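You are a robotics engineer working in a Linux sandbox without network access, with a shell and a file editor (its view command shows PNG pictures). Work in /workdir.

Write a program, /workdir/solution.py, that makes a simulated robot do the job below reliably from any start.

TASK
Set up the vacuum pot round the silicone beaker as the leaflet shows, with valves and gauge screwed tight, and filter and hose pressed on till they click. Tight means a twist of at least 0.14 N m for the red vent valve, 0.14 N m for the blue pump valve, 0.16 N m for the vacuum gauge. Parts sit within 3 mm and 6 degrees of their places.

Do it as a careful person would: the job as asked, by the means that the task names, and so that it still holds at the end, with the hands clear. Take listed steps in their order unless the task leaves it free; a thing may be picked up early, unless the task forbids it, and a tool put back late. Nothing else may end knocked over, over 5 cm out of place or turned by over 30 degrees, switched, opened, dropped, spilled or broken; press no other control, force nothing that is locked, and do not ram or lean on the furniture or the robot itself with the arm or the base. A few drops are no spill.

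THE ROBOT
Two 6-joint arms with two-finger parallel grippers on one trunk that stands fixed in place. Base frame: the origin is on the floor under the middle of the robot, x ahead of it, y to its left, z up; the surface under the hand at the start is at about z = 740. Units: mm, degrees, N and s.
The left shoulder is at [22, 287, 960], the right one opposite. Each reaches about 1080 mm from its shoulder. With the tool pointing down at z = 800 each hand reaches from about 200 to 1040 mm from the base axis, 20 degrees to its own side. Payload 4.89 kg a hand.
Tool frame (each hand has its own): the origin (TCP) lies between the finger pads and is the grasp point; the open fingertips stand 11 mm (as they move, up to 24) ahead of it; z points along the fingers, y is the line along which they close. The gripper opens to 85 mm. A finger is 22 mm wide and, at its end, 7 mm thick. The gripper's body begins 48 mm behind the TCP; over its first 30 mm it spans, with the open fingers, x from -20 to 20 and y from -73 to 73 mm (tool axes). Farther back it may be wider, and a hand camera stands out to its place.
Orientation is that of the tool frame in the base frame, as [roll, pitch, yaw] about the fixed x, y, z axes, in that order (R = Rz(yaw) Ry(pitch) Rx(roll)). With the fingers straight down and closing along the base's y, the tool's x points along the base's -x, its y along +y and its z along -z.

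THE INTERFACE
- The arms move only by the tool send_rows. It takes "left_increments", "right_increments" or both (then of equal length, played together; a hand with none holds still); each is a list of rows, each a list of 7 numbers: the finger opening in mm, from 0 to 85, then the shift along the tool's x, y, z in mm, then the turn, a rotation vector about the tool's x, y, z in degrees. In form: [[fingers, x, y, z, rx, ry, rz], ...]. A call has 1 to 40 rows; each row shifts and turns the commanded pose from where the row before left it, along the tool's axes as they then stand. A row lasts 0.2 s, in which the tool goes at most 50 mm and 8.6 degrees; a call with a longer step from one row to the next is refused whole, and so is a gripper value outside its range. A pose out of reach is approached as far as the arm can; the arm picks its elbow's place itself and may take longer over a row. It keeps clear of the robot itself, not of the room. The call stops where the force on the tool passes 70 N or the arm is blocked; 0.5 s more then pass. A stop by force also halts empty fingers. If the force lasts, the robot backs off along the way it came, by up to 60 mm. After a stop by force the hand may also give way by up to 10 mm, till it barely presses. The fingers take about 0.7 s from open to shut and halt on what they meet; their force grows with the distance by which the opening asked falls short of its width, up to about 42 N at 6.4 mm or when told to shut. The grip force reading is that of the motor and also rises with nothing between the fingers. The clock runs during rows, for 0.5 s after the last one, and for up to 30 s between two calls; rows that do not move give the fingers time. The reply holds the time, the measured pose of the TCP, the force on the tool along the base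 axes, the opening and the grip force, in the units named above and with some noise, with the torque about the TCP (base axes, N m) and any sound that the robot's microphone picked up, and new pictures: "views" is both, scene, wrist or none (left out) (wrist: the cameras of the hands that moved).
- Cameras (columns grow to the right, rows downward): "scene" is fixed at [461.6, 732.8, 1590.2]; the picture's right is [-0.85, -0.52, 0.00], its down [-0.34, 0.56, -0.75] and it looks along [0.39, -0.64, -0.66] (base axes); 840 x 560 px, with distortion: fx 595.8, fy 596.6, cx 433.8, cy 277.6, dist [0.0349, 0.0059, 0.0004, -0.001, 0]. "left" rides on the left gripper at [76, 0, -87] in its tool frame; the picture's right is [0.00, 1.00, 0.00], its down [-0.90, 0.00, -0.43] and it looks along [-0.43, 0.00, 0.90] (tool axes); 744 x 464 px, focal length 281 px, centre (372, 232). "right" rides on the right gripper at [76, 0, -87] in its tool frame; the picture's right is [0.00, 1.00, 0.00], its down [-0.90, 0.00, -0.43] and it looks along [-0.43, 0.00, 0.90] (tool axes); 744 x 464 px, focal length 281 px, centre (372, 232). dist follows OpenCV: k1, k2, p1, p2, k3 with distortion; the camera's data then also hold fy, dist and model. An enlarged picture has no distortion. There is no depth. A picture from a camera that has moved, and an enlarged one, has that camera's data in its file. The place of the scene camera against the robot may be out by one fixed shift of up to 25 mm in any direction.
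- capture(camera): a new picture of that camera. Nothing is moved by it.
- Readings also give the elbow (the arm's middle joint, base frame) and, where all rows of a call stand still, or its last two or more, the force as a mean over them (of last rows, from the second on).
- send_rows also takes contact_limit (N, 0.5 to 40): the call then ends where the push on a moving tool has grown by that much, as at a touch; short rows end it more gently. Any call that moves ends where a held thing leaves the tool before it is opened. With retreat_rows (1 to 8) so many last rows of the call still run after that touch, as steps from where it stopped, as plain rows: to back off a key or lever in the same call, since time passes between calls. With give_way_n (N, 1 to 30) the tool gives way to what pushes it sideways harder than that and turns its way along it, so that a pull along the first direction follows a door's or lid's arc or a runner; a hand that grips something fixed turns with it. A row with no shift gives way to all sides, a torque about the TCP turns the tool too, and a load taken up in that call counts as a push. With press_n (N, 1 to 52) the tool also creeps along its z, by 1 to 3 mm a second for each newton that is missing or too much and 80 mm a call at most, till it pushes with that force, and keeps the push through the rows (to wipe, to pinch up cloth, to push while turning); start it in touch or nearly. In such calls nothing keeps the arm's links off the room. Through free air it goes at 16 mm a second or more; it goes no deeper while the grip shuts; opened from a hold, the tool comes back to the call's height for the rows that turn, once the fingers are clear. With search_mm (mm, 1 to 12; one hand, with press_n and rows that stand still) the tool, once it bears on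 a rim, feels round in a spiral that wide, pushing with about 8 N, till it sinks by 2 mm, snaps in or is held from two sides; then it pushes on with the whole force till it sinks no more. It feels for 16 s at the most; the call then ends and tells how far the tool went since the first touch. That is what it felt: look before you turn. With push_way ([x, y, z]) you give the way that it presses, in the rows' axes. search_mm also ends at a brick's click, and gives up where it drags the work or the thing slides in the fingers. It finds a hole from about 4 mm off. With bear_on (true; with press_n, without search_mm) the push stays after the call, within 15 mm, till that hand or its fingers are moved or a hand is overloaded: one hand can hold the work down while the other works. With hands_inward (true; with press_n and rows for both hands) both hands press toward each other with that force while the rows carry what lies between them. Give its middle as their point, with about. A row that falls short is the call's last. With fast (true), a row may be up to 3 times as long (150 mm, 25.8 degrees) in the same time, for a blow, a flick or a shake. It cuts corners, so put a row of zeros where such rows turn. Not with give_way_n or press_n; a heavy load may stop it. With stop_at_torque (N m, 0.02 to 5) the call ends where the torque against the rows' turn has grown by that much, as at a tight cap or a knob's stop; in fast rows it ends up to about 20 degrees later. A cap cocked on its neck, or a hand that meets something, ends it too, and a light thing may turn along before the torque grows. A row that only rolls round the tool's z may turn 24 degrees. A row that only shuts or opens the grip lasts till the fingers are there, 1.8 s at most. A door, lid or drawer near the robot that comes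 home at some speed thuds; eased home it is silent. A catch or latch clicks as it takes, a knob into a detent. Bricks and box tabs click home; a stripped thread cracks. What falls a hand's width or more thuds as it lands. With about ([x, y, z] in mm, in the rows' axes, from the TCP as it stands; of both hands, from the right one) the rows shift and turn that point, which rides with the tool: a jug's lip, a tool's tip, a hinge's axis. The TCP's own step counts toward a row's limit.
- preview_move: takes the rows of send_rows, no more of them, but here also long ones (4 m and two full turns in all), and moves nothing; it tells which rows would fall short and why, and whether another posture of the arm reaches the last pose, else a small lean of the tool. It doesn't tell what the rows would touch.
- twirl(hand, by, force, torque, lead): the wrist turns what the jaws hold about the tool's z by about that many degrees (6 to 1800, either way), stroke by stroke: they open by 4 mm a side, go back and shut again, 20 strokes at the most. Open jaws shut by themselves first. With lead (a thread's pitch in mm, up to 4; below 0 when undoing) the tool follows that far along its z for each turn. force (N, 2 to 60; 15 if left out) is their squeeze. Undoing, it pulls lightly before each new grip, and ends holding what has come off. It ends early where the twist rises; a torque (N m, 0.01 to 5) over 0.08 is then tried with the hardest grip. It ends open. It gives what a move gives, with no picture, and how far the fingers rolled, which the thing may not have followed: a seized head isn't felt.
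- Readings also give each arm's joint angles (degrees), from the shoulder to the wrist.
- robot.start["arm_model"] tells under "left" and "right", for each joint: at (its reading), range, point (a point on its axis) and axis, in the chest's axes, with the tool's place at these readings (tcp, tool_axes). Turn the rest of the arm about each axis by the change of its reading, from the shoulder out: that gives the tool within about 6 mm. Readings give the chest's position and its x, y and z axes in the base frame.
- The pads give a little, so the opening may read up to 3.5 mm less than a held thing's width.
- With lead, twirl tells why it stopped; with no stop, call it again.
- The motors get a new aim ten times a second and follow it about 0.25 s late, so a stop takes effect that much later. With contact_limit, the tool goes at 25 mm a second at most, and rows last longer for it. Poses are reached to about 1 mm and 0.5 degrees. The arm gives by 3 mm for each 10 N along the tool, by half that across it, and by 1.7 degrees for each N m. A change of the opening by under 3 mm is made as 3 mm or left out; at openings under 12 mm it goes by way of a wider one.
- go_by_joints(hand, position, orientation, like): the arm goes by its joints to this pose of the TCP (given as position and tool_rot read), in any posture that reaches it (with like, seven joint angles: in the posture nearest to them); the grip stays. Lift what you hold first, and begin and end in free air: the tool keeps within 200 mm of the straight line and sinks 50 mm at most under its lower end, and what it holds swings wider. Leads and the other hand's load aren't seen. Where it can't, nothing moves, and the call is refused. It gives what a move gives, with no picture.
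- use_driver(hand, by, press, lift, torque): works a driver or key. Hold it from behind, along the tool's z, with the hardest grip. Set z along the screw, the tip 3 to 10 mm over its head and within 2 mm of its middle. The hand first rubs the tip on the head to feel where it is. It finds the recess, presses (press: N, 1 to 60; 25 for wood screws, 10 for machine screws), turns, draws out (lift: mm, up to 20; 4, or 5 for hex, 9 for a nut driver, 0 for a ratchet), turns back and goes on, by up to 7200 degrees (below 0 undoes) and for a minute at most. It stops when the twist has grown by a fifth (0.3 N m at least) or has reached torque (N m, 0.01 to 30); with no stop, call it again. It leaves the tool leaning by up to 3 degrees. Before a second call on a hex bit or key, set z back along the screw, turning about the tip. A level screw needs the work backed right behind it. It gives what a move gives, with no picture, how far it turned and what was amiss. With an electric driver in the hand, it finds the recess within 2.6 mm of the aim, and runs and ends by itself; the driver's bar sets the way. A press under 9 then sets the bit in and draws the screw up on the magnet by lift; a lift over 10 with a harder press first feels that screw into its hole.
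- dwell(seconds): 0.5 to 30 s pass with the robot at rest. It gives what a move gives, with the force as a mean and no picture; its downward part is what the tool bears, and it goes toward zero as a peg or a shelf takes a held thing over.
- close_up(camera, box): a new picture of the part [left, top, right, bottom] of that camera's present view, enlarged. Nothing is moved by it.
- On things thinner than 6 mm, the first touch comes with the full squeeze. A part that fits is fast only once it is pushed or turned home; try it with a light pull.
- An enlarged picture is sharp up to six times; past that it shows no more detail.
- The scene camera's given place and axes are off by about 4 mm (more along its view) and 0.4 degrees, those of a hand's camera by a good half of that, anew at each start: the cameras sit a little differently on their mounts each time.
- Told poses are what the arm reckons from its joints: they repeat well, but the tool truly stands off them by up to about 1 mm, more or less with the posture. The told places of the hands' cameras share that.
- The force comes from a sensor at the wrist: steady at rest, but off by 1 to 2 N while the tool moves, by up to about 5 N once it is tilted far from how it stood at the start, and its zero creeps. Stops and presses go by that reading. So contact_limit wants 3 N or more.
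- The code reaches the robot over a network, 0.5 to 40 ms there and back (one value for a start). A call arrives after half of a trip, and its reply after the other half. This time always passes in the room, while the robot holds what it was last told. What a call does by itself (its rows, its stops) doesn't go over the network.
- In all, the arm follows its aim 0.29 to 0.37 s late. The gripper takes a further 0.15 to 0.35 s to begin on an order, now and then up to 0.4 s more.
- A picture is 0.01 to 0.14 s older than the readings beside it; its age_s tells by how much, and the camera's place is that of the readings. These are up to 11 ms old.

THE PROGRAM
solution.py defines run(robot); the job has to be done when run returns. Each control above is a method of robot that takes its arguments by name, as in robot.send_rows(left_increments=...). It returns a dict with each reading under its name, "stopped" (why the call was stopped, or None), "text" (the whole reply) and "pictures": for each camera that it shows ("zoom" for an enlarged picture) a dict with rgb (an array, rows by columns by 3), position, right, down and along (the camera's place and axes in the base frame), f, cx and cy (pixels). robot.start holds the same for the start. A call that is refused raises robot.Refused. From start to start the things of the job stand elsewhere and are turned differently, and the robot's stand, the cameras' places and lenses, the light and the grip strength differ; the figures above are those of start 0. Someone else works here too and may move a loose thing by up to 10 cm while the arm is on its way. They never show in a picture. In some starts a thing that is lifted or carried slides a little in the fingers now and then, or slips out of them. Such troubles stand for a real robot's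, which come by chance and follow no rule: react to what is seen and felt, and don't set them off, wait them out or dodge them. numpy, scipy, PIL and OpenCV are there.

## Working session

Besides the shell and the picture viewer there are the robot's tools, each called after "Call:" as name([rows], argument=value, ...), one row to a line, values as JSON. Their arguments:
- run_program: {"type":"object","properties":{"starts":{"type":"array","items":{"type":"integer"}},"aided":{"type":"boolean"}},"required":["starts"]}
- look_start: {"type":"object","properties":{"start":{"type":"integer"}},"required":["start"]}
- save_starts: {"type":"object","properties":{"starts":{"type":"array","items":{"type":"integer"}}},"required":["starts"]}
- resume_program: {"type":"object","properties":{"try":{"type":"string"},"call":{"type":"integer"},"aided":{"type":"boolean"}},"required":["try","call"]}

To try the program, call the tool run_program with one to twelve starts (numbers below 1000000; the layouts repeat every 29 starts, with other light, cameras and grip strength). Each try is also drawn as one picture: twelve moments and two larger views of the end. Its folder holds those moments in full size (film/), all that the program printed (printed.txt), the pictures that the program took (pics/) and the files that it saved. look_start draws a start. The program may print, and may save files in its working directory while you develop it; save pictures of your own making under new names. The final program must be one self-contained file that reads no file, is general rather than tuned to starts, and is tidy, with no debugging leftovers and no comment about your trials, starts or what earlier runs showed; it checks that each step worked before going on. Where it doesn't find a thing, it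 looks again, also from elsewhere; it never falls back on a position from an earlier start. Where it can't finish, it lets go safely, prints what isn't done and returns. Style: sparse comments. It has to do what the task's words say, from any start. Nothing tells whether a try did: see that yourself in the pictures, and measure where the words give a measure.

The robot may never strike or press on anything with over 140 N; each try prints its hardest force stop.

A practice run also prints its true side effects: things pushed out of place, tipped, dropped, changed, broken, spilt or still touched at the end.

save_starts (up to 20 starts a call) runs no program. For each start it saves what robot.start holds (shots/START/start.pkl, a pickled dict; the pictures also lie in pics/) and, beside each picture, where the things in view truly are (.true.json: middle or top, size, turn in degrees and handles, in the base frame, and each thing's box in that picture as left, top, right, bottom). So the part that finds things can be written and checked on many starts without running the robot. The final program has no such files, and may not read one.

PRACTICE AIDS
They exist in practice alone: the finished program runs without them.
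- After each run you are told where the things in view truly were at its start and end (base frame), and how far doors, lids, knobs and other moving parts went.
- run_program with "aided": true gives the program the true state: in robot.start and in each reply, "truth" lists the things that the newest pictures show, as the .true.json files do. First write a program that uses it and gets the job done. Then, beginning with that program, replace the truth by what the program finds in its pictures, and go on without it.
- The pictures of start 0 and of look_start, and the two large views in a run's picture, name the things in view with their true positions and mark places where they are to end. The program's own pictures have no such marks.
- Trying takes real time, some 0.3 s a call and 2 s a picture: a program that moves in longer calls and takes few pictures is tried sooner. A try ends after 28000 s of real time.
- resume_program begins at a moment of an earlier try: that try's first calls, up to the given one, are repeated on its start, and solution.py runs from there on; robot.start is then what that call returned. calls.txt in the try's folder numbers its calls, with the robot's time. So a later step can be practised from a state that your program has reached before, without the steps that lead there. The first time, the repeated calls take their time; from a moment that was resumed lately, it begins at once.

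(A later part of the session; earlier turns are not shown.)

```bash
cd /workdir && cat src/a_* src/b_*
```

```text
"""Sets up the vacuum pot: beaker, gasket, lid, valves, gauge, filter and hose.

Units are mm, degrees, N and N m. Poses are 4 x 4 matrices in the base frame. A part's own
frame has its origin in the middle of its foot and its z along its axis.
"""
from dataclasses import dataclass, replace
from itertools import product

import cv2
import numpy as np
from scipy.spatial.transform import Rotation

X, Y, Z = np.eye(3)
NO_SPHERES = np.zeros((0, 4))


class Trouble(Exception):
    """A step did not work."""
    weight = 2


class Moved(Trouble):
    """A thing has been found away from where it was."""
    weight = 1


class Lost(Trouble):
    """A thing doesn't show anywhere."""
    weight = 5


# ---------------------------------------------------------------- geometry

def unit(v):
    return v / np.linalg.norm(v, axis=-1, keepdims=True)


def length(v):
    return float(np.linalg.norm(v))


def heading(angle):
    a = np.radians(angle)
    return np.stack([np.cos(a), np.sin(a), 0 * a], -1)


def azimuth(v):
    return np.degrees(np.arctan2(v[..., 1], v[..., 0]))


def wrap(angle):
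    return (angle + 180) % 360 - 180


def angle_between(a, b):
    return np.degrees(np.arccos(np.clip(unit(a) @ unit(b), -1, 1)))


def turn(vector):
    return Rotation.from_rotvec(vector, degrees=True).as_matrix()


def turn_vector(R):
    return Rotation.from_matrix(R).as_rotvec(degrees=True)


def pose(R, point):
    T = np.zeros(np.broadcast_shapes(np.shape(R)[:-2], np.shape(point)[:-1]) + (4, 4))
    T[..., :3, :3], T[..., :3, 3], T[..., 3, 3] = R, point, 1
    return T


def upright(point, yaw=0.0):
    return pose(turn(np.multiply.outer(yaw, Z)), point)


def shifted(T, by):
    return pose(T[..., :3, :3], T[..., :3, 3] + by)


def backed(T, distance):
    return shifted(T, -distance * T[..., :3, 2])


def about(point, vector):
    R = turn(vector)
    return pose(R, point - R @ point)


def apply(T, points):
    return points @ T[:3, :3].T + T[:3, 3]


def leaning(towards, lean, camera_high=True):
    """Tool orientation with the wrist leaning towards an azimuth."""
    out, sin, cos = heading(towards), np.sin(np.radians(lean)), np.cos(np.radians(lean))
    z = -out * sin - Z * cos
    x = (Z * sin - out * cos) * (1 if camera_high else -1)
    return np.c_[x, np.cross(z, x), z]


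def between(A, B, step, swing, laps=0):
    """Poses from A to B; the turn about the vertical is made as such, so level things stay level."""
    qz, qw = Rotation.from_matrix(B[:3, :3] @ A[:3, :3].T).as_quat()[2:]
    yaw = wrap(2 * np.degrees(np.arctan2(qz, qw))) + 360 * laps
    rest = turn_vector(A[:3, :3].T @ turn(-yaw * Z) @ B[:3, :3])
    way = B[:3, 3] - A[:3, 3]
    rate = np.hypot(yaw, length(rest)) + abs(rest @ A[2, :3])
    count = int(np.ceil(max(1, length(way) / step, rate / swing)))
    t = np.arange(1, count + 1)[:, None] / count
    return pose(turn(t * yaw * Z) @ A[:3, :3] @ turn(t * rest), A[:3, 3] + t * way)


# ---------------------------------------------------------------- the hand's shape

def fingertip(opening):
    """How far the fingertips stand ahead of the TCP."""
    return np.sqrt(57.15 ** 2 - (opening / 2 - 6) ** 2) - 32.83


def hand_boxes(opening):
    """Low and high corners in the tool frame, for the half of the hand with y > 0."""
    gap, tip = opening / 2, fingertip(opening)
    return np.array([
        [[-11, gap, tip - 38], [11, gap + 7, tip]],
        [[-11, gap, tip - 45], [11, gap + 14, tip - 7]],
        [[-15, gap, tip - 60], [15, gap + 31, tip - 44]],
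        [[-19, 0, -58], [19, min(gap + 42, 78), min(tip - 58, -44)]],
        [[-21, 0, -100], [21, 75, -55]],
        [[-38, 0, -150], [38, 42, -100]],
        [[66, 0, -122], [100, 15, -89]],
        [[38, 0, -134], [75, 8, -108]],
        [[-58, 0, -128], [-32, 15, -88]]])


def corners(boxes):
    return np.stack([boxes[..., choice, [0, 1, 2]] for choice in product((0, 1), repeat=3)], -2)


def box_distance(points, low, high):
    out = np.maximum(low - points, points - high)
    return np.linalg.norm(np.maximum(out, 0), axis=-1) + np.minimum(out.max(-1), 0)


def segment_distance(points, a, b):
    d, v = (b - a)[:, None], points - a[:, None]
    t = np.clip((v * d).sum(-1) / (d * d).sum(-1), 0, 1)
    return np.linalg.norm(v - t[..., None] * d, axis=-1)


# ---------------------------------------------------------------- the parts' shapes

@dataclass
class Solid:
    """A cone's frustum from a to b, perhaps with a bore; paint names its colour, if it has a plain one."""
    a: np.ndarray
    b: np.ndarray
    ra: float
    rb: float
    paint: str = ""
    bore: float = 0.0
    rim: bool = True
    opaque: bool = True

    def circle(self, end, radius, count):
        axis = unit(self.b - self.a)
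        first = unit(np.cross(axis, Y if abs(axis[1]) < 0.9 else X))
        return end + radius * heading(np.arange(count) * 360 / count)[:, :2] @ [first, np.cross(axis, first)]

    def hull_points(self):
        return np.vstack([self.circle(self.a, self.ra, 64), self.circle(self.b, self.rb, 64)])

    def spheres(self):
        outer, span = max(self.ra, self.rb), length(self.b - self.a)
        size = min(outer, max(span / 2, 3), 0.25 * outer + 1.5, 5 if self.bore else 10)
        found = []
        for t in np.linspace(min(size / span, 0.5), max(1 - size / span, 0.5), int(np.ceil(span / (1.5 * size)))):
            radius = self.ra + t * (self.rb - self.ra) - size
            for r in np.arange(radius, self.bore - 0.01, -2.5 * size) if radius > self.bore else [max(radius, 0)]:
                found.append(self.circle(self.a + t * (self.b - self.a), r, int(4 * r / size) + 1))
        points = np.vstack(found)
        return np.c_[points, np.full(len(points), size)]


def post(low, high, radius, paint="", top=None, at=0 * Z, **more):
    return Solid(at + low * Z, at + high * Z, radius, top or radius, paint, **more)


def handle(side):
    bends = np.array([[83, -27, 72], [108, -26, 72], [114, -19, 72], [114, 19, 72], [108, 26, 72], [83, 27, 72]])
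    return [Solid(a, b, 3.3, 3.3) for a, b in zip(bends * [side, 1, 1], bends[1:] * [side, 1, 1])]


def port(paint, at):
    return [post(15, 18.1, 14.9, paint, at=at), post(18.1, 25, 4.3, "brass", at=at)]


def valve(paint):
    return [post(0, 11.2, 9.9, "brass"), post(13.4, 35.2, 13.45, paint), post(35.2, 39.5, 8),
            post(39.5, 51.6, 4.5, "brass"), post(51.6, 54, 4.5, "brass", top=2.6)]


PORTS = {"red": -60 * X, "blue": 60 * X}
SHAPES = {
    "pot": [post(3, 100.5, 85, bore=83, rim=False), post(100.5, 102, 88.5, bore=83), post(8, 17.5, 31, bore=25),
            *handle(1), *handle(-1)],
    "beaker": [post(0, 78.5, 23.5, top=27.1, bore=26.6, rim=False), post(78.5, 80, 28.5, bore=26.7)],
    "gasket": [post(0, 18, 96.5, "red", bore=91.3), post(7, 11, 91.3, bore=79.8)],
    "lid": [post(2, 15, 88.4, opaque=False), post(15, 35, 15.7), post(35, 42, 4.3, "brass"),
            *port("red", PORTS["red"]), *port("blue", PORTS["blue"])],
    "red valve": valve("red"),
    "blue valve": valve("blue"),
    "gauge": [post(0, 11, 9.9, "brass"), post(18.8, 34, 23.2), post(34, 39, 23.5, bore=21.1)],
    "filter": [post(0, 16.3, 9.25, "red"), post(16.3, 20.2, 9.5, "bronze"), post(20.2, 36, 8.65, "bronze", top=7.35)],
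    "coupler": [post(0, 15.7, 9.25, "blue"), post(15.7, 35.3, 9.3),
                Solid(np.array([9.3, 0, 27.5]), np.array([20, 0, 27.5]), 4.7, 4.7),
                Solid(np.array([20, 0, 27.5]), np.array([26, 0, 27.5]), 3.7, 3.7, "blue")],
}
GASKET_UNDER_LID = [post(0, 18, 96.5, "redder")]
# For each part in the leaflet's order: what it goes on, and where in that part's frame.
SEATS = {
    "beaker": ("pot", 8 * Z),
    "gasket": ("pot", 95 * Z),
    "lid": ("gasket", 11 * Z),
    "red valve": ("lid", PORTS["red"] + 17.6 * Z),
    "blue valve": ("lid", PORTS["blue"] + 17.6 * Z),
    "gauge": ("lid", 35 * Z),
    "filter": ("red valve", 39.7 * Z),
    "coupler": ("blue valve", 39.7 * Z),
}
LYING = ("red valve", "blue valve", "filter", "coupler")
# The angles of its axis from the vertical at which a part can come to rest when it doesn't stand.
TILTS = {"beaker": [86.4], "gauge": [54.7, 90, 178], **dict.fromkeys(LYING, [90])}
SPHERES = {name: np.vstack([solid.spheres() for solid in solids]) for name, solids in SHAPES.items()}


def spheres_of(name, T):
    return np.c_[apply(T, SPHERES[name][:, :3]), SPHERES[name][:, 3]]


def height_of(name):
    return max(solid.b[2] for solid in SHAPES[name])


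def radius_of(name):
    return max(solid.rb for solid in SHAPES[name])


def middle_of(name, T):
    return apply(T, height_of(name) / 2 * Z)


def points_round(name, T, margin):
    """The corners of a box round the part."""
    centres, radii = np.split(spheres_of(name, T), [3], 1)
    return corners(np.array([(centres - radii).min(0) - margin, (centres + radii).max(0) + margin]))


def distance_between(name, A, B):
    marks = np.array([0 * Z, height_of(name) * Z, 30 * X if name in ("pot", "lid", "coupler") else 0 * X])
    return np.linalg.norm(apply(A, marks) - apply(B, marks), axis=1).max()


def foot_height(name, R):
    """How high the part's origin is over the top that it rests on."""
    return -min((solid.hull_points() @ R[2]).min() for solid in SHAPES[name])


def laid(name, R, spot, mark):
    """The part resting in that orientation, with a mark on its axis over the spot."""
    return pose(R, spot - mark * R[:, 2] * [1, 1, 0] + foot_height(name, R) * Z)


def stands(T):
    return T[2, 2] > 0.7


def resting(T):
    """The level frame at a part's foot; its x runs along the part if that lies."""
    return upright(T[:3, 3], azimuth(T[:3, 0 if stands(T) else 2]))
```

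```bash
cd /workdir && cat src/c_*
```

```text
# ---------------------------------------------------------------- arms

UPPER_ARM, FOREARM, WRIST_OFFSET, WRIST_LINK, HAND_LENGTH = 425.0, 392.0, 134.0, 100.0, 242.1
JOINT_LOW = np.array([-160, -80, 12, -55, 22, -171])
JOINT_HIGH = np.array([160, 105, 150, 255, 141, 171])


@dataclass
class Room:
    """What an arm has to keep clear of: the table top and spheres (x, y, z, radius)."""
    table: float
    spheres: np.ndarray


class Arm:
    def __init__(self, robot, name):
        self.robot, self.name = robot, name
        self.side = 1 if name == "left" else -1
        self.base = np.add(robot.start["chest position"], robot.start["arm_model"][name]["point"][0])
        self.reply = robot.start
        self.aim = self.pose
        self.opening = min(85.0, self.width)
        self.load = NO_SPHERES
        self.sounds = ""
        self.parking = pose(leaning(90 * self.side, 25), np.array([600, 520 * self.side, 1200]))

    def reading(self, what):
        return np.asarray(self.reply[f"{self.name}_{what}"], float)

    @property
    def pose(self):
        return pose(Rotation.from_euler("xyz", self.reading("tool_rot"), degrees=True).as_matrix(),
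                    self.reading("position"))

    @property
    def parked(self):
        return length((self.aim - self.parking)[:3] * [100, 100, 100, 1]) < 20

    @property
    def clicked(self):
        return "snap" in self.sounds or "click" in self.sounds

    @property
    def width(self):
        return float(self.reading("gripper_width"))

    def solve(self, T):
        """Joint angles, the points elbow to flange, and whether each pose is within reach."""
        x, z = T[:, :3, 0], T[:, :3, 2]
        wrist = T[:, :3, 3] - HAND_LENGTH * z - self.base
        radius = np.maximum(np.hypot(wrist[:, 0], wrist[:, 1]), WRIST_OFFSET)
        pan = azimuth(wrist) + self.side * np.degrees(np.arcsin(WRIST_OFFSET / radius))
        out, across = heading(pan), heading(pan + 90)
        link = unit(np.cross(z, across) + 1e-9)
        bend = wrist - WRIST_LINK * link
        far, high = (bend * out).sum(1), bend[:, 2]
        cosine = (far ** 2 + high ** 2 - UPPER_ARM ** 2 - FOREARM ** 2) / (2 * UPPER_ARM * FOREARM)
        q3 = np.arccos(np.clip(cosine, -1, 1))
        q2 = np.arctan2(far, high) - np.arctan2(FOREARM * np.sin(q3), UPPER_ARM + FOREARM * np.cos(q3))
        droop = (np.arctan2((link * out).sum(1), link[:, 2]) + np.pi / 2) % (2 * np.pi) - np.pi / 2
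        q5 = np.arccos(-self.side * (z * across).sum(1))
        q6 = self.side * np.arctan2((np.cross(link, x) * z).sum(1), -(link * x).sum(1))
        q = np.c_[-self.side * pan, np.degrees(np.c_[q2, q3, q2 + q3 + np.pi / 2 - droop, q5, q6])]
        elbow = UPPER_ARM * (np.sin(q2)[:, None] * out + np.cos(q2)[:, None] * Z)
        chain = np.stack([elbow, bend + self.side * WRIST_OFFSET * across, bend, wrist, wrist + 55 * z], 1)
        reachable = (radius > 300) & (q > JOINT_LOW).all(1) & (q < JOINT_HIGH).all(1)
        camera = T[:, :3, :3] @ [85, 0, -108] + T[:, :3, 3] - self.base
        reachable &= segment_distance(camera[:, None], chain[:, 0], chain[:, 1])[:, 0] > 85
        return q, chain + self.base, reachable

    def clearance(self, T, room, opening=None, load=NO_SPHERES, tips_to_table=0.0):
        """Least distance of arm, hand and load from the room at each pose; -inf out of reach."""
        _, chain, reachable = self.solve(T)
        result = np.full(len(T), -np.inf)
        if not reachable.any():
            return result
        T, chain = T[reachable], chain[reachable]
        centres, radii = room.spheres[:, :3], room.spheres[:, 3]
        boxes = hand_boxes(self.width if opening is None else opening)
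        points = corners(boxes)
        heights = np.concatenate([points, points * [1, -1, 1]], 1) @ T[:, 2, :3].T + T[:, 2, 3] - room.table
        heights[:2] += tips_to_table
        gap = np.minimum(heights.min((0, 1)), chain[:, 1:, 2].min(1) - 65 - room.table)
        if len(load):
            gap = np.minimum(gap, (T[:, 2, :3] @ load[:, :3].T - load[:, 3]).min(1) + T[:, 2, 3] - room.table)
        for i, (tool, links) in enumerate(zip(T, chain)):
            if gap[i] < 0 or not len(radii):
                continue
            local = (centres - tool[:3, 3]) @ tool[:3, :3]
            near = np.linalg.norm(local, axis=1) - radii < 230
            tall = centres[:, 2] + radii > links[:, 2].min() - 110
            if near.any():
                mirrored = np.c_[local[near, 0], abs(local[near, 1]), local[near, 2]]
                gap[i] = min(gap[i], (box_distance(mirrored[:, None], boxes[:, 0], boxes[:, 1]).min(1) - radii[near]).min())
                if len(load):
                    apart = np.linalg.norm(local[near, None] - load[:, :3], axis=2) - load[:, 3]
                    gap[i] = min(gap[i], (apart.min(1) - radii[near]).min())
            if tall.any():
                gap[i] = min(gap[i], (segment_distance(centres[tall], links[:-1], links[1:]) - radii[tall] - 62).min())
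        result[reachable] = gap
        return result

    def strain(self, T):
        """Grows as joints near their limits; inf out of reach."""
        q, _, reachable = self.solve(T)
        margin = np.minimum(q - JOINT_LOW, JOINT_HIGH - q)
        return np.where(reachable, ((1 - margin / 20).clip(0) ** 2).sum(1), np.inf)

    def follows(self, path):
        q, _, reachable = self.solve(path)
        return reachable[1:].all() and abs(np.diff(q, axis=0)).max(initial=0) < 40

    def send(self, rows, **options):
        rows = [[float(v) for v in row] for row in rows]
        self.reply = self.robot.send_rows(**{f"{self.name}_increments": rows}, **options)
        self.sounds += "".join(line for line in self.reply["text"].splitlines() if "heard" in line)
        return not self.reply["stopped"] and "out of reach" not in self.reply["text"]

    def play(self, path, **options):
        """Runs through the poses; tells whether it got to the last one."""
        for first in range(0, len(path), 40):
            poses, rows = [self.aim], []
            for T in path[first:first + 40]:
                step = np.linalg.inv(poses[-1]) @ T
                shift, swing = step[:3, 3].round(1), turn_vector(step[:3, :3]).round(2)  # as the robot takes them
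                poses.append(poses[-1] @ pose(turn(swing), shift))
                rows.append([self.opening, *shift, *swing])
            if not self.send(rows, **options):
                passed = np.concatenate([poses[:1]] + [between(A, B, 0.2, 0.2) for A, B in zip(poses, poses[1:])])
                misses = np.linalg.norm((passed - self.pose)[:, :3] * [40, 40, 40, 1], axis=(1, 2))
                on_line = misses.min() < 4 and "now the measured one" not in self.reply["text"]
                self.aim = passed[misses.argmin()] if on_line else self.pose
                return False
            self.aim = poses[-1]
        return True

    def line(self, goal, step=20.0, **options):
        return self.play(between(self.aim, goal, step, 8.0), **options)

    def rest(self, rows=2):
        self.send([[self.opening, 0, 0, 0, 0, 0, 0]] * rows)

    def settle(self):
        """Comes to rest in free air, and goes on from where the tool is measured to be."""
        self.rest()
        self.aim = self.pose

    def grip(self, opening):
        self.opening = opening
        self.rest(1)
        return self.width

    def spheres(self, T):
        chain = np.vstack([self.solve(T[None])[1][0], T[:3, 3]])
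        points = np.vstack([np.linspace(a, b, 5) for a, b in zip(chain, chain[1:])])
        return np.c_[points, np.full(len(points), 80)]

    def detours(self, start, goal, table, loaded):
        """Stops on the way from start to goal, the most direct first; a load is kept low."""
        def raised(T, height, inward=0):
            return shifted(T, max(0, table + height - T[2, 3]) * Z + inward * unit((self.base - T[:3, 3]) * [1, 1, 0]))

        way = (goal - start)[:3, 3] * [1, 1, 0]
        if length(way) < 60:
            yield []
        for height, short in product((60, 85, 115), (0, 110, 150, 200, 250)) if loaded else ():
            near = shifted(goal, -min(1, short / max(1, length(way))) * way)
            yield [raised(start, height), shifted(near, (table + height - near[2, 3]) * Z), raised(near, height)]
        for height, inward in product((190, 215, 240, 300, 140), (0, 50, 120)):
            yield [raised(start, height, inward), raised(goal, height, inward)]
        rng = np.random.default_rng(0)
        for _ in range(200):
            height = rng.uniform(170, 300)
            middle = self.base + rng.uniform(450, 720) * heading(-self.side * rng.uniform(0, 35))
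            middle[2] = table + height + 30
            yaw = rng.uniform(-180, 180)
            R = turn(yaw * Z) @ start[:3, :3] if loaded else leaning(yaw, 0)
            up, over = (shifted(raised(T, height, rng.uniform(0, 120)), rng.uniform(-70, 70) * Y) for T in (start, goal))
            yield [up, pose(R, middle), over]

    def route(self, start, goal, detours, room, opening, load, long_turns=True):
        """A clear path by the first of the detours that has one, or None."""
        ends = self.clearance(np.array([start, goal]), room, opening, load)
        if ends[1] == -np.inf:
            return None
        spare = (ends - 1.5).clip(-100)

        def leg(A, B, margin):
            for laps in (0, 1, -1) if long_turns else (0,):
                fine = between(A, B, 15, 5, laps)
                path = fine if len(load) else between(A, B, 45, 8.2, laps)
                if self.follows(np.concatenate([A[None], path])):
                    away = [np.linalg.norm(fine[:, :3, 3] - end[:3, 3], axis=1) for end in (start, goal)]
                    need = np.minimum(margin, np.minimum(spare[0] + 0.15 * away[0], spare[1] + 0.15 * away[1]))
                    return path if (self.clearance(fine, room, opening, load) >= need).all() else None
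            return None

        for margin, stops in product((20, 8), detours):
            stops = [T for T, before in zip(stops, [start] + stops) if not np.allclose(T, before) and not np.allclose(T, goal)]
            if stops and not self.solve(np.array(stops))[2].all():
                continue
            legs = []
            for A, B in zip([start] + stops, stops + [goal]):
                legs.append(leg(A, B, margin))
                if legs[-1] is None:
                    break
            else:
                return np.concatenate(legs)
        return None
```

```bash
cd /workdir && cat src/d_*
```

```text
# ---------------------------------------------------------------- pictures

CAMERA_PLACE = np.array([76.0, 0, -87])
PAD_HALF, PAD_CORNER, PAD_THICK, PAD_LENGTH = 10.45, 3.5, 7.25, 37.5


def ramp(value, low, high):
    return np.clip((value - low) / (high - low), 0, 1)


def chroma(rgb):
    log = np.log(rgb + 4)
    return log[..., [0, 2]] - log[..., [1]]


def painted(paint, rgb, tint):
    """From 0 to 1, how well colours match a paint; tint is the table's chroma in this camera."""
    u, v = np.moveaxis(chroma(rgb) - tint, -1, 0)
    if paint == "red":
        return ramp(u + 0.25 * v, 0.25, 0.5)
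    if paint == "redder":
        return u / 0.08
    if paint == "blue":
        return ramp(v - u, 0.6, 1.0)
    if paint == "brass":
        return ramp(-v, 0.25, 0.6) * ramp(u, -0.25, -0.1)
    if paint == "bronze":
        return ramp(u - v, 0.12, 0.3) * ramp(-u, -0.5, -0.35)
    if paint == "brown":
        return ramp(u, 0.06, 0.1)
    if paint == "grey":
        return ramp(v - u, 0.08, 0.22)
    if paint == "pale":
        return ramp(v - u, 0.35, 0.6)
    return ramp(-np.hypot(u / 0.11, v / 0.2), -1.2, -0.8)


def frustum_blocks(solid, eye, points):
    """Which lines of sight from eye to points pass through the solid (all in its part's frame)."""
    span = length(solid.b - solid.a)
    axis, start, way = (solid.b - solid.a) / span, eye - solid.a, points - eye
    s0, ds = start @ axis, way @ axis + 1e-9
    ends = np.sort([(0.2 - s0) / ds, (span - 0.2 - s0) / ds], 0).clip(0, 1)
    off, drift = start - s0 * axis, way - np.outer(ds, axis)
    nearest = (-(drift @ off) / ((drift ** 2).sum(1) + 1e-9)).clip(*ends)
    t = np.array([ends[0], ends[1], nearest])
    radius = np.linalg.norm(off + t[..., None] * drift, axis=-1)
    outer = solid.ra + (solid.rb - solid.ra) * (s0 + t * ds) / span
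    bore = solid.bore + outer - solid.rb if solid.bore else -1
    return (ends[1] > ends[0]) & (radius < outer - 0.4).any(0) & (radius > bore + 0.4).any(0)


class View:
    """A hand camera's picture, with the hand as it stood."""

    def __init__(self, picture, tool, opening, mount_error, tint):
        self.rgb = np.asarray(picture["rgb"], np.float32)
        self.tool, self.opening, self.tint, self.blurred = tool, opening, tint, {}
        correction = tool @ mount_error @ np.linalg.inv(tool)
        self.eye = apply(correction, np.asarray(picture["position"], float))
        self.axes = np.array([picture["right"], picture["down"], picture["along"]]) @ correction[:3, :3].T
        self.focal, self.centre = picture["f"], np.array([picture["cx"], picture["cy"]]) - 0.5
        self.size = np.array(self.rgb.shape[1::-1])

    def depth(self, points):
        return np.maximum((points - self.eye) @ self.axes[2], 1.0)

    def project(self, points):
        return self.centre + self.focal * ((points - self.eye) @ self.axes[:2].T) / self.depth(points)[..., None]

    def colours(self, pixels, blur=0.5):
        level = round(np.log(blur) / np.log(1.4))
        if level not in self.blurred:
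            self.blurred[level] = cv2.GaussianBlur(self.rgb, (0, 0), 1.4 ** level)
        u, v = np.moveaxis(np.float32(pixels).clip(-10, 1e4), -1, 0)
        return cv2.remap(self.blurred[level], u, v, cv2.INTER_LINEAR, borderMode=cv2.BORDER_REPLICATE)

    def hand_mask(self):
        mask = np.zeros(self.rgb.shape[:2], np.uint8)
        for box, side in product(corners(hand_boxes(self.opening)[:5] + [[-1] * 3, [1] * 3]), (1, -1)):
            pixels = self.project(apply(self.tool, box * [1, side, 1])).clip(-2e4, 2e4)
            cv2.fillConvexPoly(mask, cv2.convexHull(np.int32(pixels)), 1)
        return mask

    def sees(self, points, things=(), hand=True):
        """Which points lie in the picture, hidden neither by the hand nor by the (solids, pose) things."""
        pixels = self.project(points)
        seen = (pixels > 2).all(1) & (pixels < self.size - 3).all(1)
        if hand:
            to_tool = np.linalg.inv(self.tool)
            eye = apply(to_tool, self.eye)
            way = apply(to_tool, points) - eye + 1e-9
            for (low, high), side in product(hand_boxes(self.opening)[:5], (1, -1)):
                t = np.sort([(corner * [1, side, 1] - eye) / way for corner in (low - 0.7, high + 0.7)], 0)
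                seen &= t[0].max(1).clip(0) > t[1].min(1).clip(None, 1)
        for solids, T in things:
            inverse = np.linalg.inv(T)
            eye, local = apply(inverse, self.eye), apply(inverse, points)
            for solid in solids:
                if solid.opaque:
                    seen &= ~frustum_blocks(solid, eye, local)
        return seen


def hull_edge(view, points, spacing):
    """Points along the outline of a convex body, and their outward normals in the picture."""
    pixels = view.project(points)
    order = cv2.convexHull(np.float32(pixels), returnPoints=False)[:, 0]
    order = np.r_[order, order[0]]
    sides = np.diff(pixels[order], axis=0)
    run = np.r_[0, np.cumsum(np.linalg.norm(sides, axis=1))]
    count = int(np.clip(run[-1] * view.depth(points).mean() / view.focal / spacing, 12, 160))
    at = (np.arange(count) + 0.5) * run[-1] / count
    k = np.searchsorted(run, at) - 1
    t = ((at - run[k]) / (run[k + 1] - run[k]))[:, None]
    return points[order[k]] * (1 - t) + points[order[k + 1]] * t, unit(sides[k])[:, ::-1] * [1, -1]


def outline(view, solids, T, others=(), hand=True):
    """The visible edges of a part: points, outward normals and the paint within."""
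    edges = []
    for solid in solids:
        spacing = 1.0 + solid.rb / 40
        edges.append((*hull_edge(view, apply(T, solid.hull_points()), spacing), solid.paint))
        if solid.bore and solid.rim:
            for radius in (solid.bore, solid.rb):
                edges.append((*hull_edge(view, apply(T, solid.circle(solid.b, radius, 128)), spacing), ""))
    points, normals = (np.vstack([edge[k] for edge in edges]) for k in (0, 1))
    paints = np.concatenate([[edge[2]] * len(edge[0]) for edge in edges])
    seen = view.sees(points, [(solids, T), *others], hand)
    return points[seen], normals[seen], paints[seen]


def edge_strengths(view, points, normals, paints, step):
    """How much each point looks like its edge, at 41 offsets of step mm along its normal."""
    scale = step * view.focal / view.depth(points)
    offsets = np.arange(-22, 23)[:, None] * (scale[:, None] * normals)[:, None]
    strip = view.colours(view.project(points)[:, None] + offsets, max(0.5, 0.5 * np.median(scale)))
    inner, outer = (strip[:, :-4] + strip[:, 1:-3]) / 2, (strip[:, 3:-1] + strip[:, 4:]) / 2
    contrast = np.linalg.norm(inner - outer, axis=2) / (np.linalg.norm(inner + outer, axis=2) / 2 + 30)
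    strength = contrast / (contrast + 0.15)
    for paint in set(paints) - {""}:
        rows = paints == paint
        change = painted(paint, strip[rows, :-4], view.tint) - painted(paint, strip[rows, 4:], view.tint)
        strength[rows] *= 0.2 + 1.3 * change.clip(0, 1)
    return strength


@dataclass
class Fit:
    pose: np.ndarray
    score: float = 0.0


def best(fits):
    return max(fits, key=lambda fit: fit.score, default=Fit(np.eye(4)))


def fit_edges(views, edges_of, T, pivot, spread, frame=np.eye(3)):
    """Moves a part onto the pictures' edges; spread: its freedom along and about the frame's axes."""
    spread = np.asarray(spread, float)
    total, rng = np.zeros(6), np.random.default_rng(0)
    pixel = min(float(view.depth(pivot)) / view.focal for view in views)

    def moved():
        return shifted(about(pivot, frame @ (total * spread)[3:]) @ T, frame @ (total * spread)[:3])

    for stage in range(5):
        centre, slopes, edges = pivot + frame @ (total * spread)[:3], [], []
        for view in views:
            points, normals, paints = edges_of(view, moved())
            if len(points):
                moves = [0 * points + axis for axis in frame.T] + [np.radians(np.cross(axis, points - centre)) for axis in frame.T]
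                across = [((view.project(points + 0.1 * move) - view.project(points)) * normals).sum(1) for move in moves]
                slopes.append(10 * np.transpose(across) * spread * view.depth(points)[:, None] / view.focal)
                edges.append((view, points, normals, paints))
        if sum(map(len, slopes)) < 25:
            return Fit(T)
        slope, finest = np.vstack(slopes), max(0.1, 0.4 * pixel)
        widest = max(finest, 0.11 * abs(slope).max())
        step = (widest, np.sqrt(widest * finest), finest, finest, max(0.3, 0.6 * pixel))[stage]
        strength = np.vstack([edge_strengths(*edge, step) for edge in edges])
        if stage == 4:
            return Fit(moved(), float(strength[:, 19:22].max(1).mean()) * min(1, len(strength) / 80))
        total += search_shift(strength, slope / step, total, rng) if stage < 2 else refine_shift(strength, slope / step, total, step)


def search_shift(strength, slope, total, rng):
    rows, change = np.arange(len(slope)), np.zeros(6)
    width = np.minimum(1.0, (10 if total.any() else 20) / (abs(slope).max(0) + 1e-9))
    for _ in range(6):
        trials = change + width * rng.standard_normal((400, 6))
        at = (trials @ slope.T + 20).clip(0, 39.999)
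        low = at.astype(int)
        quality = (strength[rows, low] * (1 + low - at) + strength[rows, low + 1] * (at - low)).mean(1)
        elite = trials[np.argsort(0.01 * ((trials + total) ** 2).sum(1) - quality)[:12]]
        change, width = elite[0], 0.5 * width + 0.25 * elite.std(0)
    return change


def refine_shift(strength, slope, total, step):
    rows, change = np.arange(len(slope)), np.zeros(6)
    for window in (4.0, 3.0, 2.0, 2.0):
        pull = np.exp(-0.5 * ((np.arange(41) - 20 - (slope @ change)[:, None]) / window) ** 2)
        peak = (strength * pull)[:, 1:-1].argmax(1) + 1
        for _ in range(2):
            peak = (peak + strength[rows[:, None], peak[:, None] + [-1, 0, 1]].argmax(1) - 1).clip(1, 39)
        before, top, after = (strength[rows, peak + k] for k in (-1, 0, 1))
        found = peak - 20 + ((after - before) / (4 * top - 2 * before - 2 * after).clip(1e-6)).clip(-1, 1)
        weight = (top * step / 0.6) ** 2 / (1 + ((found - slope @ change) / window) ** 2) ** 2
        change = np.linalg.solve((slope.T * weight) @ slope + np.eye(6), (slope.T * weight) @ found - total)
    return change


def fit_solids(views, solids, T, spread, frame=np.eye(3), others=(), pivot=None):
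    pivot = apply(T, np.mean([solid.b for solid in solids], 0)) if pivot is None else pivot
    return fit_edges(views, lambda view, at: outline(view, solids, at, others), T, pivot, spread, frame)


def pad_edges(view, T):
    """The outline of both finger pads."""
    gap, tip = view.opening / 2, fingertip(view.opening)
    arc = PAD_CORNER * heading(np.linspace(0, 90, 8))[:, :2] + [PAD_HALF - PAD_CORNER, tip - PAD_CORNER]
    profile = np.vstack([arc, [[PAD_HALF, tip - PAD_LENGTH]]])
    edges = []
    for side in (1, -1):
        pad = np.array([[mirror * x, side * y, z] for x, z in profile for mirror in (1, -1) for y in (gap, gap + PAD_THICK)])
        points, normals = hull_edge(view, apply(T, pad), 0.5)
        x, _, z = apply(np.linalg.inv(T), points).T
        free = (z > tip - PAD_LENGTH + 0.1) | (x < 0.1 - PAD_HALF)
        edges.append((points[free], normals[free]))
    points, normals = (np.vstack([edge[k] for edge in edges]) for k in (0, 1))
    return points, normals, np.full(len(points), "")


class Camera:
    def __init__(self, arm):
        self.arm, self.mount_error, self.tint, self.calibrated = arm, np.eye(4), None, False
        self.first = arm.robot.start["pictures"][arm.name], arm.pose

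    def look(self, points=None):
        """A new picture, enlarged on these points."""
        first = View(*self.first, 0, self.mount_error, None)
        corner, size = np.zeros(2), first.size
        if points is not None:
            pixels = first.project(apply(first.tool @ np.linalg.inv(self.arm.pose), points)).clip(0, size)
            size = size * np.clip(((np.ptp(pixels, axis=0) + 16) / size).max(), 1 / 6, 1)
            corner = ((pixels.min(0) + pixels.max(0) - size) / 2).clip(0, first.size - size)
        reply = self.arm.robot.close_up(camera=self.arm.name, box=[int(v) for v in (*corner, *(corner + size))])
        return View(reply["pictures"]["zoom"], self.arm.pose, self.arm.width, self.mount_error, self.tint)

    def calibrate(self):
        """Takes the table's tint and the camera's place on the hand; the open hand has to look down on the table."""
        self.tint = np.median(chroma(self.look().rgb[20:240, 260:500]).reshape(-1, 2), 0)
        pads = corners(hand_boxes(self.arm.width)[0] + [[-3] * 3, [3] * 3])
        view = self.look(apply(self.arm.pose, np.vstack([pads, pads * [1, -1, 1]])))
        fit = best(fit_edges([view], pad_edges, shifted(view.tool, start), view.eye + start, [5, 5, 5, 0.3, 0.3, 0.3])
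                   for start in 2.5 * np.array(list(product((-1, 1), repeat=3))))
        if fit.score > 0.45:
            self.mount_error, self.calibrated = np.linalg.inv(fit.pose) @ view.tool, True
```

```bash
cd /workdir && cat src/e_*
```

```text
# ---------------------------------------------------------------- finding things

CELL = 2.0
GRID = np.stack(np.meshgrid(np.arange(430, 1170, CELL), np.arange(-400, 620, CELL), 0.0, indexing="ij"), -1)[:, :, 0]
CLEAR, SURE, LIKELY = 0.55, 0.45, 0.33
MARKS = {"gasket": "red", "red valve": "red", "blue valve": "blue", "filter": "red", "coupler": "blue"}


def disc(radius):
    return cv2.getStructuringElement(cv2.MORPH_ELLIPSE, (2 * round(radius / CELL) + 1,) * 2)


def distances_from(point):
    return np.linalg.norm(GRID[..., :2] - point[:2], axis=2)


def points_of(cells, height):
    return GRID[::2, ::2][cells[::2, ::2]] + height * Z


def mean_within(values, radius):
    return cv2.filter2D(np.float32(values), -1, np.float32(disc(radius) / disc(radius).sum()))


def from_above(view, height, mask=None):
    """The picture laid on the level plane at that height, and where the mask leaves it free."""
    pixels = np.float32(view.project(GRID + height * Z)).clip(-10, 1e4)
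    free = cv2.remap(1 - (view.hand_mask() if mask is None else mask), pixels[..., 0], pixels[..., 1], cv2.INTER_NEAREST)
    scale = CELL * view.focal / max(view.eye[2] - height, 50)
    return view.colours(pixels, max(0.5, 0.4 * scale)), cv2.erode(free, disc(4)) > 0


def top_view(view, height, things):
    """Where the level at that height shows, past hand and things, and where it is bare wood."""
    mask = view.hand_mask()
    for solids, T in things:
        for solid in solids:
            cv2.fillConvexPoly(mask, cv2.convexHull(np.int32(view.project(apply(T, solid.hull_points())).clip(-2e4, 2e4))), 1)
    rgb, seen = from_above(view, height, mask)
    wood, light = seen & (painted("wood", rgb, view.tint) > 0.5), rgb.sum(2)
    wood &= mean_within(np.where(wood, painted("brown", rgb, view.tint), seen), 6) < 0.5
    return seen, wood & (light > 0.2 * np.median(light[wood]) if wood.any() else False)


def edge_field(rgb, seen):
    """Edges as complex numbers of size up to 1, at twice the angle of their normal from the first axis."""
    log = np.log(rgb + 15)
    doubled = ((cv2.Sobel(log, -1, 0, 1) + 1j * cv2.Sobel(log, -1, 1, 0)) ** 2).sum(2)
    return doubled * seen / (abs(doubled) + 0.25)


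def ring_map(view, radius, height):
    """How well a level circle round each cell follows the picture's edges."""
    rgb, seen = from_above(view, height)
    doubled = edge_field(rgb, seen)
    steps = np.arange(-round(radius / CELL) - 4, round(radius / CELL) + 5)
    offset = steps[:, None] + 1j * steps
    band = np.exp(-0.5 * (abs(offset) - radius / CELL) ** 2)
    band /= band.sum()
    kernel = band * np.exp(2j * np.angle(offset))

    def spread(values, weights):
        return cv2.filter2D(np.float32(values), -1, np.float32(weights), borderType=cv2.BORDER_CONSTANT)

    return (spread(doubled.real, kernel.real) + spread(doubled.imag, kernel.imag)) / spread(seen, band).clip(0.7)


def paint_map(view, paint, height):
    rgb, seen = from_above(view, height)
    return painted(paint, rgb, view.tint) * seen


def peaks(values, height, least, count, apart=20):
    values, found = values.copy(), []
    while len(found) < count and values.max() > least:
        point = GRID[np.unravel_index(values.argmax(), values.shape)]
        values[distances_from(point) < apart] = 0
        found.append(point + height * Z)
    return found


def patches(view, paint, radius, height, allowed):
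    paint = paint_map(view, paint, height)
    return peaks((mean_within(paint, 0.85 * radius) - mean_within(paint, 2.2 * radius)) * allowed, height, 0.35, 14)


def guesses_of(view, name, level, allowed, handled):
    """Groups of poses, one for each place where the part may rest on that level."""
    if name in LYING:
        yield from lying_guesses(view, name, level, allowed)
    yield from standing_guesses(view, name, level, allowed)
    if handled and name in TILTS and name not in LYING:
        yield from lying_guesses(view, name, level, allowed)


def lying_guesses(view, name, level, allowed):
    body = max(SHAPES[name], key=lambda solid: (solid.paint == MARKS.get(name), solid.rb ** 2 * length(solid.b - solid.a)))
    for point in patches(view, body.paint or "grey", body.rb, level + radius_of(name), allowed):
        yield [laid(name, turn(towards * Z) @ turn(tilt * Y) @ turn(roll * Z), point - radius_of(name) * Z, (body.a + body.b)[2] / 2)
               for tilt in TILTS[name] for towards in range(0, 360, 15 if tilt < 170 else 360)
               for roll in ((90, -90) if name == "coupler" else (0,))]


def standing_guesses(view, name, level, allowed):
    widest = max(SHAPES[name], key=lambda solid: solid.rb)
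    values = ring_map(view, (widest.rb + (widest.bore or widest.rb)) / 2, level + widest.b[2]) * allowed
    if name in MARKS:
        values *= cv2.dilate(mean_within(paint_map(view, MARKS[name], level + widest.b[2]), 4), disc(min(widest.rb + 16, 100)))
    if name == "beaker":
        values *= ramp(mean_within(paint_map(view, "pale", level + widest.b[2]), 22), 0.15, 0.5)
    yaws = {"pot": range(0, 180, 4), "lid": range(0, 360, 4), "coupler": range(0, 360, 20)}.get(name, [0])
    for point in peaks(values, level + widest.b[2], 0.25 if name in LYING else 0.4, 4):
        yield [upright(point - widest.b[2] * Z, yaw) for yaw in yaws]


def new_edges(view, things):
    """The picture's edge field as two channels, without the hand's edges and those of the things."""
    mask = view.hand_mask()
    for solids, T in things:
        for u, v in view.project(outline(view, solids, T)[0]):
            cv2.circle(mask, (round(u), round(v)), 1, 1, -1)
    field = edge_field(cv2.GaussianBlur(view.rgb, (0, 0), 0.6), 1 - mask)
    return cv2.GaussianBlur(np.float32(np.dstack([field.real, field.imag])), (0, 0), 1.2)


def tumbled_guesses(views, name, spots, things):
    """Poses at any tilt with the lowest point as high as one of the spots; those that follow the edges best come first."""
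    fields, found = [new_edges(view, things) for view in views], []
    solids, centre = [solid for solid in SHAPES[name] if not solid.a[:2].any()], spots.mean(0)
    step, most = (7, 78) if radius_of(name) > 80 else (12, 100 if name == "beaker" else 181)
    for tilt in range(0, most, step):
        for towards in np.linspace(0, 360, 1 + int(360 * np.sin(np.radians(tilt)) / step), endpoint=False):
            T, match = laid(name, turn(tilt * heading(towards + 90)), centre, height_of(name) / 2), 0
            for view, field in zip(views, fields):
                points, normals, _ = outline(view, solids, T, hand=False)
                chosen = np.linspace(0, len(points), min(len(points), 48), endpoint=False, dtype=int)
                u, v = np.moveaxis(np.float32(view.project(points[chosen] + (spots - centre)[:, None])), -1, 0)
                wanted = heading(2 * azimuth(normals[chosen, ::-1]))[:, :2]
                match += np.tensordot(cv2.remap(field, u, v, cv2.INTER_LINEAR), wanted) if len(chosen) else 0
            found.append(Fit(shifted(T, spots[np.argmax(match)] - centre), np.max(match)))
    return [fit.pose for fit in sorted(found, key=lambda fit: -fit.score)]


def fit_resting(views, name, T, others=(), shift=4.0, rise=0.5):
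    """Fits a part that rests on a level top."""
    if stands(T):
        spread, frame = [shift, shift, rise, 0, 0, {"pot": 3, "lid": 3, "coupler": 10}.get(name, 0)], np.eye(3)
    else:
        spread, frame = [shift, shift, rise, 12 * (name == "coupler"), name in LYING, 8], turn(azimuth(T[:3, 2]) * Z)
    return fit_solids(views, SHAPES[name], T, spread, frame, others, middle_of(name, T))


def best_guess(view, name, guesses, others=()):
    def rough(T):
        points, normals, paints = outline(view, SHAPES[name], T)
        return edge_strengths(view, points, normals, paints, 1.2)[:, 19:22].max(1).mean() if len(points) > 30 else 0

    def fitted(T):
        fit = fit_resting([view], name, T, others)
        shown = view.sees(spheres_of(name, fit.pose)[:, :3]).mean()
        return Fit(fit.pose, fit.score * min(1, shown / (0.7 if radius_of(name) > 80 else 1)))

    return best(map(fitted, sorted(guesses, key=rough)[-3:]))


def table_height(camera, view):
    """From the size in which the gasket shows; None if it doesn't."""
    found = [(ring_map(view, 96, height) + ring_map(view, 80, height), height) for height in range(780, 1000, 12)]
    values, height = max(found, key=lambda each: each[0].max())
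    for point in peaks(values, height - 9, 0.5, 1):
        fit = fit_resting([camera.look(points_round("gasket", upright(point), 15))], "gasket", upright(point), rise=15)
        if fit.score > LIKELY:
            return fit.pose[2, 3]
    return None


def large_and_small(busy):
    """Splits a map of what isn't bare table into its large and its small things."""
    busy = cv2.morphologyEx(np.uint8(busy), cv2.MORPH_OPEN, disc(2))
    large, medium = (cv2.morphologyEx(cv2.morphologyEx(busy, cv2.MORPH_CLOSE, disc(gaps)), cv2.MORPH_OPEN, disc(size))
                     for gaps, size in ((6, 36), (14, 26)))
    large |= medium & cv2.dilate(large, disc(80))
    return large, busy > cv2.dilate(large, disc(8))


def walls_round(large, table, behind):
    """Spheres along the outlines of the large things that lie behind a given x."""
    tall = [NO_SPHERES]
    for setback, heights in ((24, (20, 60, 110)), (60, (160, 205, 250))):
        inner = cv2.erode(large, disc(setback))
        for contour in cv2.findContours(inner, cv2.RETR_LIST, cv2.CHAIN_APPROX_NONE)[0]:
            points = GRID[contour[::12, 0, 1], contour[::12, 0, 0]]
            tall += [[[x, y, table + height, 26]] for x, y, _ in points if x > behind for height in heights]
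    return np.vstack(tall)
```

```bash
cd /workdir && cat src/f_*
```

```text
# ---------------------------------------------------------------- what is known of the table

class Scene:
    def __init__(self):
        self.table = None
        self.poses, self.scores = {}, {}
        self.built, self.first_places, self.last_places = [], [], {}
        self.stack_lost, self.doubt = False, None
        self.busy, self.blue, self.large = np.zeros((3, *GRID.shape[:2]), bool)
        self.tall, self.low, self.hose = NO_SPHERES, None, None

    def things(self, without=(), least=0.0):
        return [(SHAPES[name], T) for name, T in self.poses.items() if name not in without and self.scores[name] >= least]

    def spheres(self, without=()):
        return np.vstack([self.tall] + [spheres_of(name, T) for name, T in self.poses.items() if name not in without])

    def loose(self):
        return [name for name in self.poses if name not in (*self.built, "pot")]

    def sure_of(self, name):
        return self.scores.get(name, 0) >= SURE

    def seat(self, name):
        support, place = SEATS[name]
        return apply(self.poses[support], place)

    def levels(self, name):
        """The heights at which the part may rest: the table's and, once it has been moved, the lid's and its seat's."""
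        yield self.table
        if name in self.last_places and name in SEATS and SEATS[name][0] in ("pot", *self.built):
            if "lid" in self.built:
                yield self.poses["lid"][2, 3] + SHAPES["lid"][0].b[2]
            yield self.seat(name)[2]

    def note(self, name, fit):
        """Takes a part's new pose; what is built on it goes along."""
        for rider in self.built:
            if SEATS[rider][0] == name:
                self.note(rider, Fit(fit.pose @ np.linalg.inv(self.poses[name]) @ self.poses[rider], self.scores[rider]))
        self.poses[name], self.scores[name] = fit.pose, fit.score

    def forget(self, name):
        self.last_places[name] = self.poses.pop(name)[:2, 3]
        del self.scores[name]

    def search(self, camera, view, name, level, others):
        """The best fit among the places in the view where the part may rest, each looked at closely."""
        allowed, filled = np.ones(GRID.shape[:2], bool), []
        if level == self.table:
            for solids, T in others:
                filled.append(([replace(solid, bore=solid.bore * (solid.bore > 75 > solid.b[2]), opaque=True) for solid in solids], T))
                if min(radius_of(name), max(solid.rb for solid in solids)) > 80:
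                    allowed &= distances_from(T[:3, 3]) > 100
        elif level in self.levels(name):
            allowed &= distances_from(self.poses["pot"][:3, 3]) < radius_of("pot")
        if level == self.table and radius_of(name) < 50:
            seen, wood = top_view(view, level, [])
            allowed &= (mean_within(wood, 50) > 0.3 * mean_within(seen, 50)) & (self.large == 0)
        found = best([])
        for guesses in guesses_of(view, name, level, allowed, name in self.last_places):
            centre = np.mean([middle_of(name, T) for T in guesses], 0)
            if radius_of(name) > 80 or view.sees(np.array([[*centre[:2], level + 9]]), filled, hand=False)[0]:
                around = np.vstack([points_round(name, T, 8) for T in guesses])
                fit = best_guess(camera.look(around), name, guesses, others)
                if level == self.table or radius_of(name) > 80 or self.has_room(name, fit.pose):
                    found = best([found, fit])
                if found.score >= CLEAR:
                    break
        return found

    def has_room(self, name, T):
        spheres = self.spheres([name])
        return (np.linalg.norm(spheres[:, :3] - middle_of(name, T), axis=1) - spheres[:, 3]).min() > 1.5

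    def find(self, camera, view, names):
        """Searches the view for those of the parts that haven't shown clearly yet."""
        for name in names:
            if self.scores.get(name, 0) < CLEAR:
                fit = best([])
                for level in self.levels(name):
                    if fit.score < CLEAR:
                        fit = best([fit, self.search(camera, view, name, level, self.things([name], 0.4))])
                if fit.score > max(LIKELY, self.scores.get(name, 0)):
                    self.note(name, fit)

    def note_clutter(self, views, reach=np.inf):
        """Maps what lies on the table besides the parts, each place from the nearest view."""
        nearest = np.full(GRID.shape[:2], reach)
        for view in views:
            seen, wood = top_view(view, self.table, self.things())
            distance = np.where(seen, distances_from(view.eye), np.inf)
            self.busy = np.where(distance < nearest, ~wood, self.busy)
            self.blue = np.where(distance < nearest, paint_map(view, "blue", self.table) > 0.5, self.blue)
            nearest = np.minimum(distance, nearest)
        for name, T in self.poses.items():
            self.busy &= distances_from(middle_of(name, T)) > radius_of(name)
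        self.large, low = large_and_small(self.busy)
        self.tall = walls_round(self.large, self.table, self.poses["pot"][0, 3])
        wide = cv2.morphologyEx(np.uint8(low), cv2.MORPH_OPEN, disc(10)) > 0
        self.low = np.vstack([points_of(low, self.table + 8), points_of(wide, self.table + 19)])
        self.hose = points_of(low & self.blue, self.table + 8)

    def hose_root(self):
        """About where the hose leaves the pump."""
        points = np.vstack([self.hose, self.poses["pot"][:3, 3] + 250 * X])
        return points[points[:, 0] > points[:, 0].max() - 20].mean(0)

    def winding(self, T):
        """How far the barb of a coupler at T is turned from the way to the pump; the hose tells the sense of a half turn."""
        direct, offsets = azimuth(self.hose_root() - T[:3, 3]), self.hose - T[:3, 3]
        angle, near = wrap(azimuth(T[:3, 0]) - direct), offsets[np.linalg.norm(offsets, axis=1) < 130]
        if abs(angle) > 140 and angle * (near @ heading(direct + 90)).sum() < 0:
            return angle - np.copysign(360, angle)
        return angle

    def measure_table(self, views):
        """Sets the table's height by how the large parts show from several places."""
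        fits = [fit_resting(views, name, self.poses[name], self.things([name]), rise=4)
                for name in ("pot", "gasket", "lid", "beaker") if name in self.poses]
        self.raise_table(np.median([fit.pose[2, 3] for fit in fits]) - self.table)

    def raise_table(self, rise):
        self.table += rise
        for name, T in self.poses.items():
            if not self.built or name not in ("pot", *self.built):
                self.poses[name] = shifted(T, rise * Z)
```

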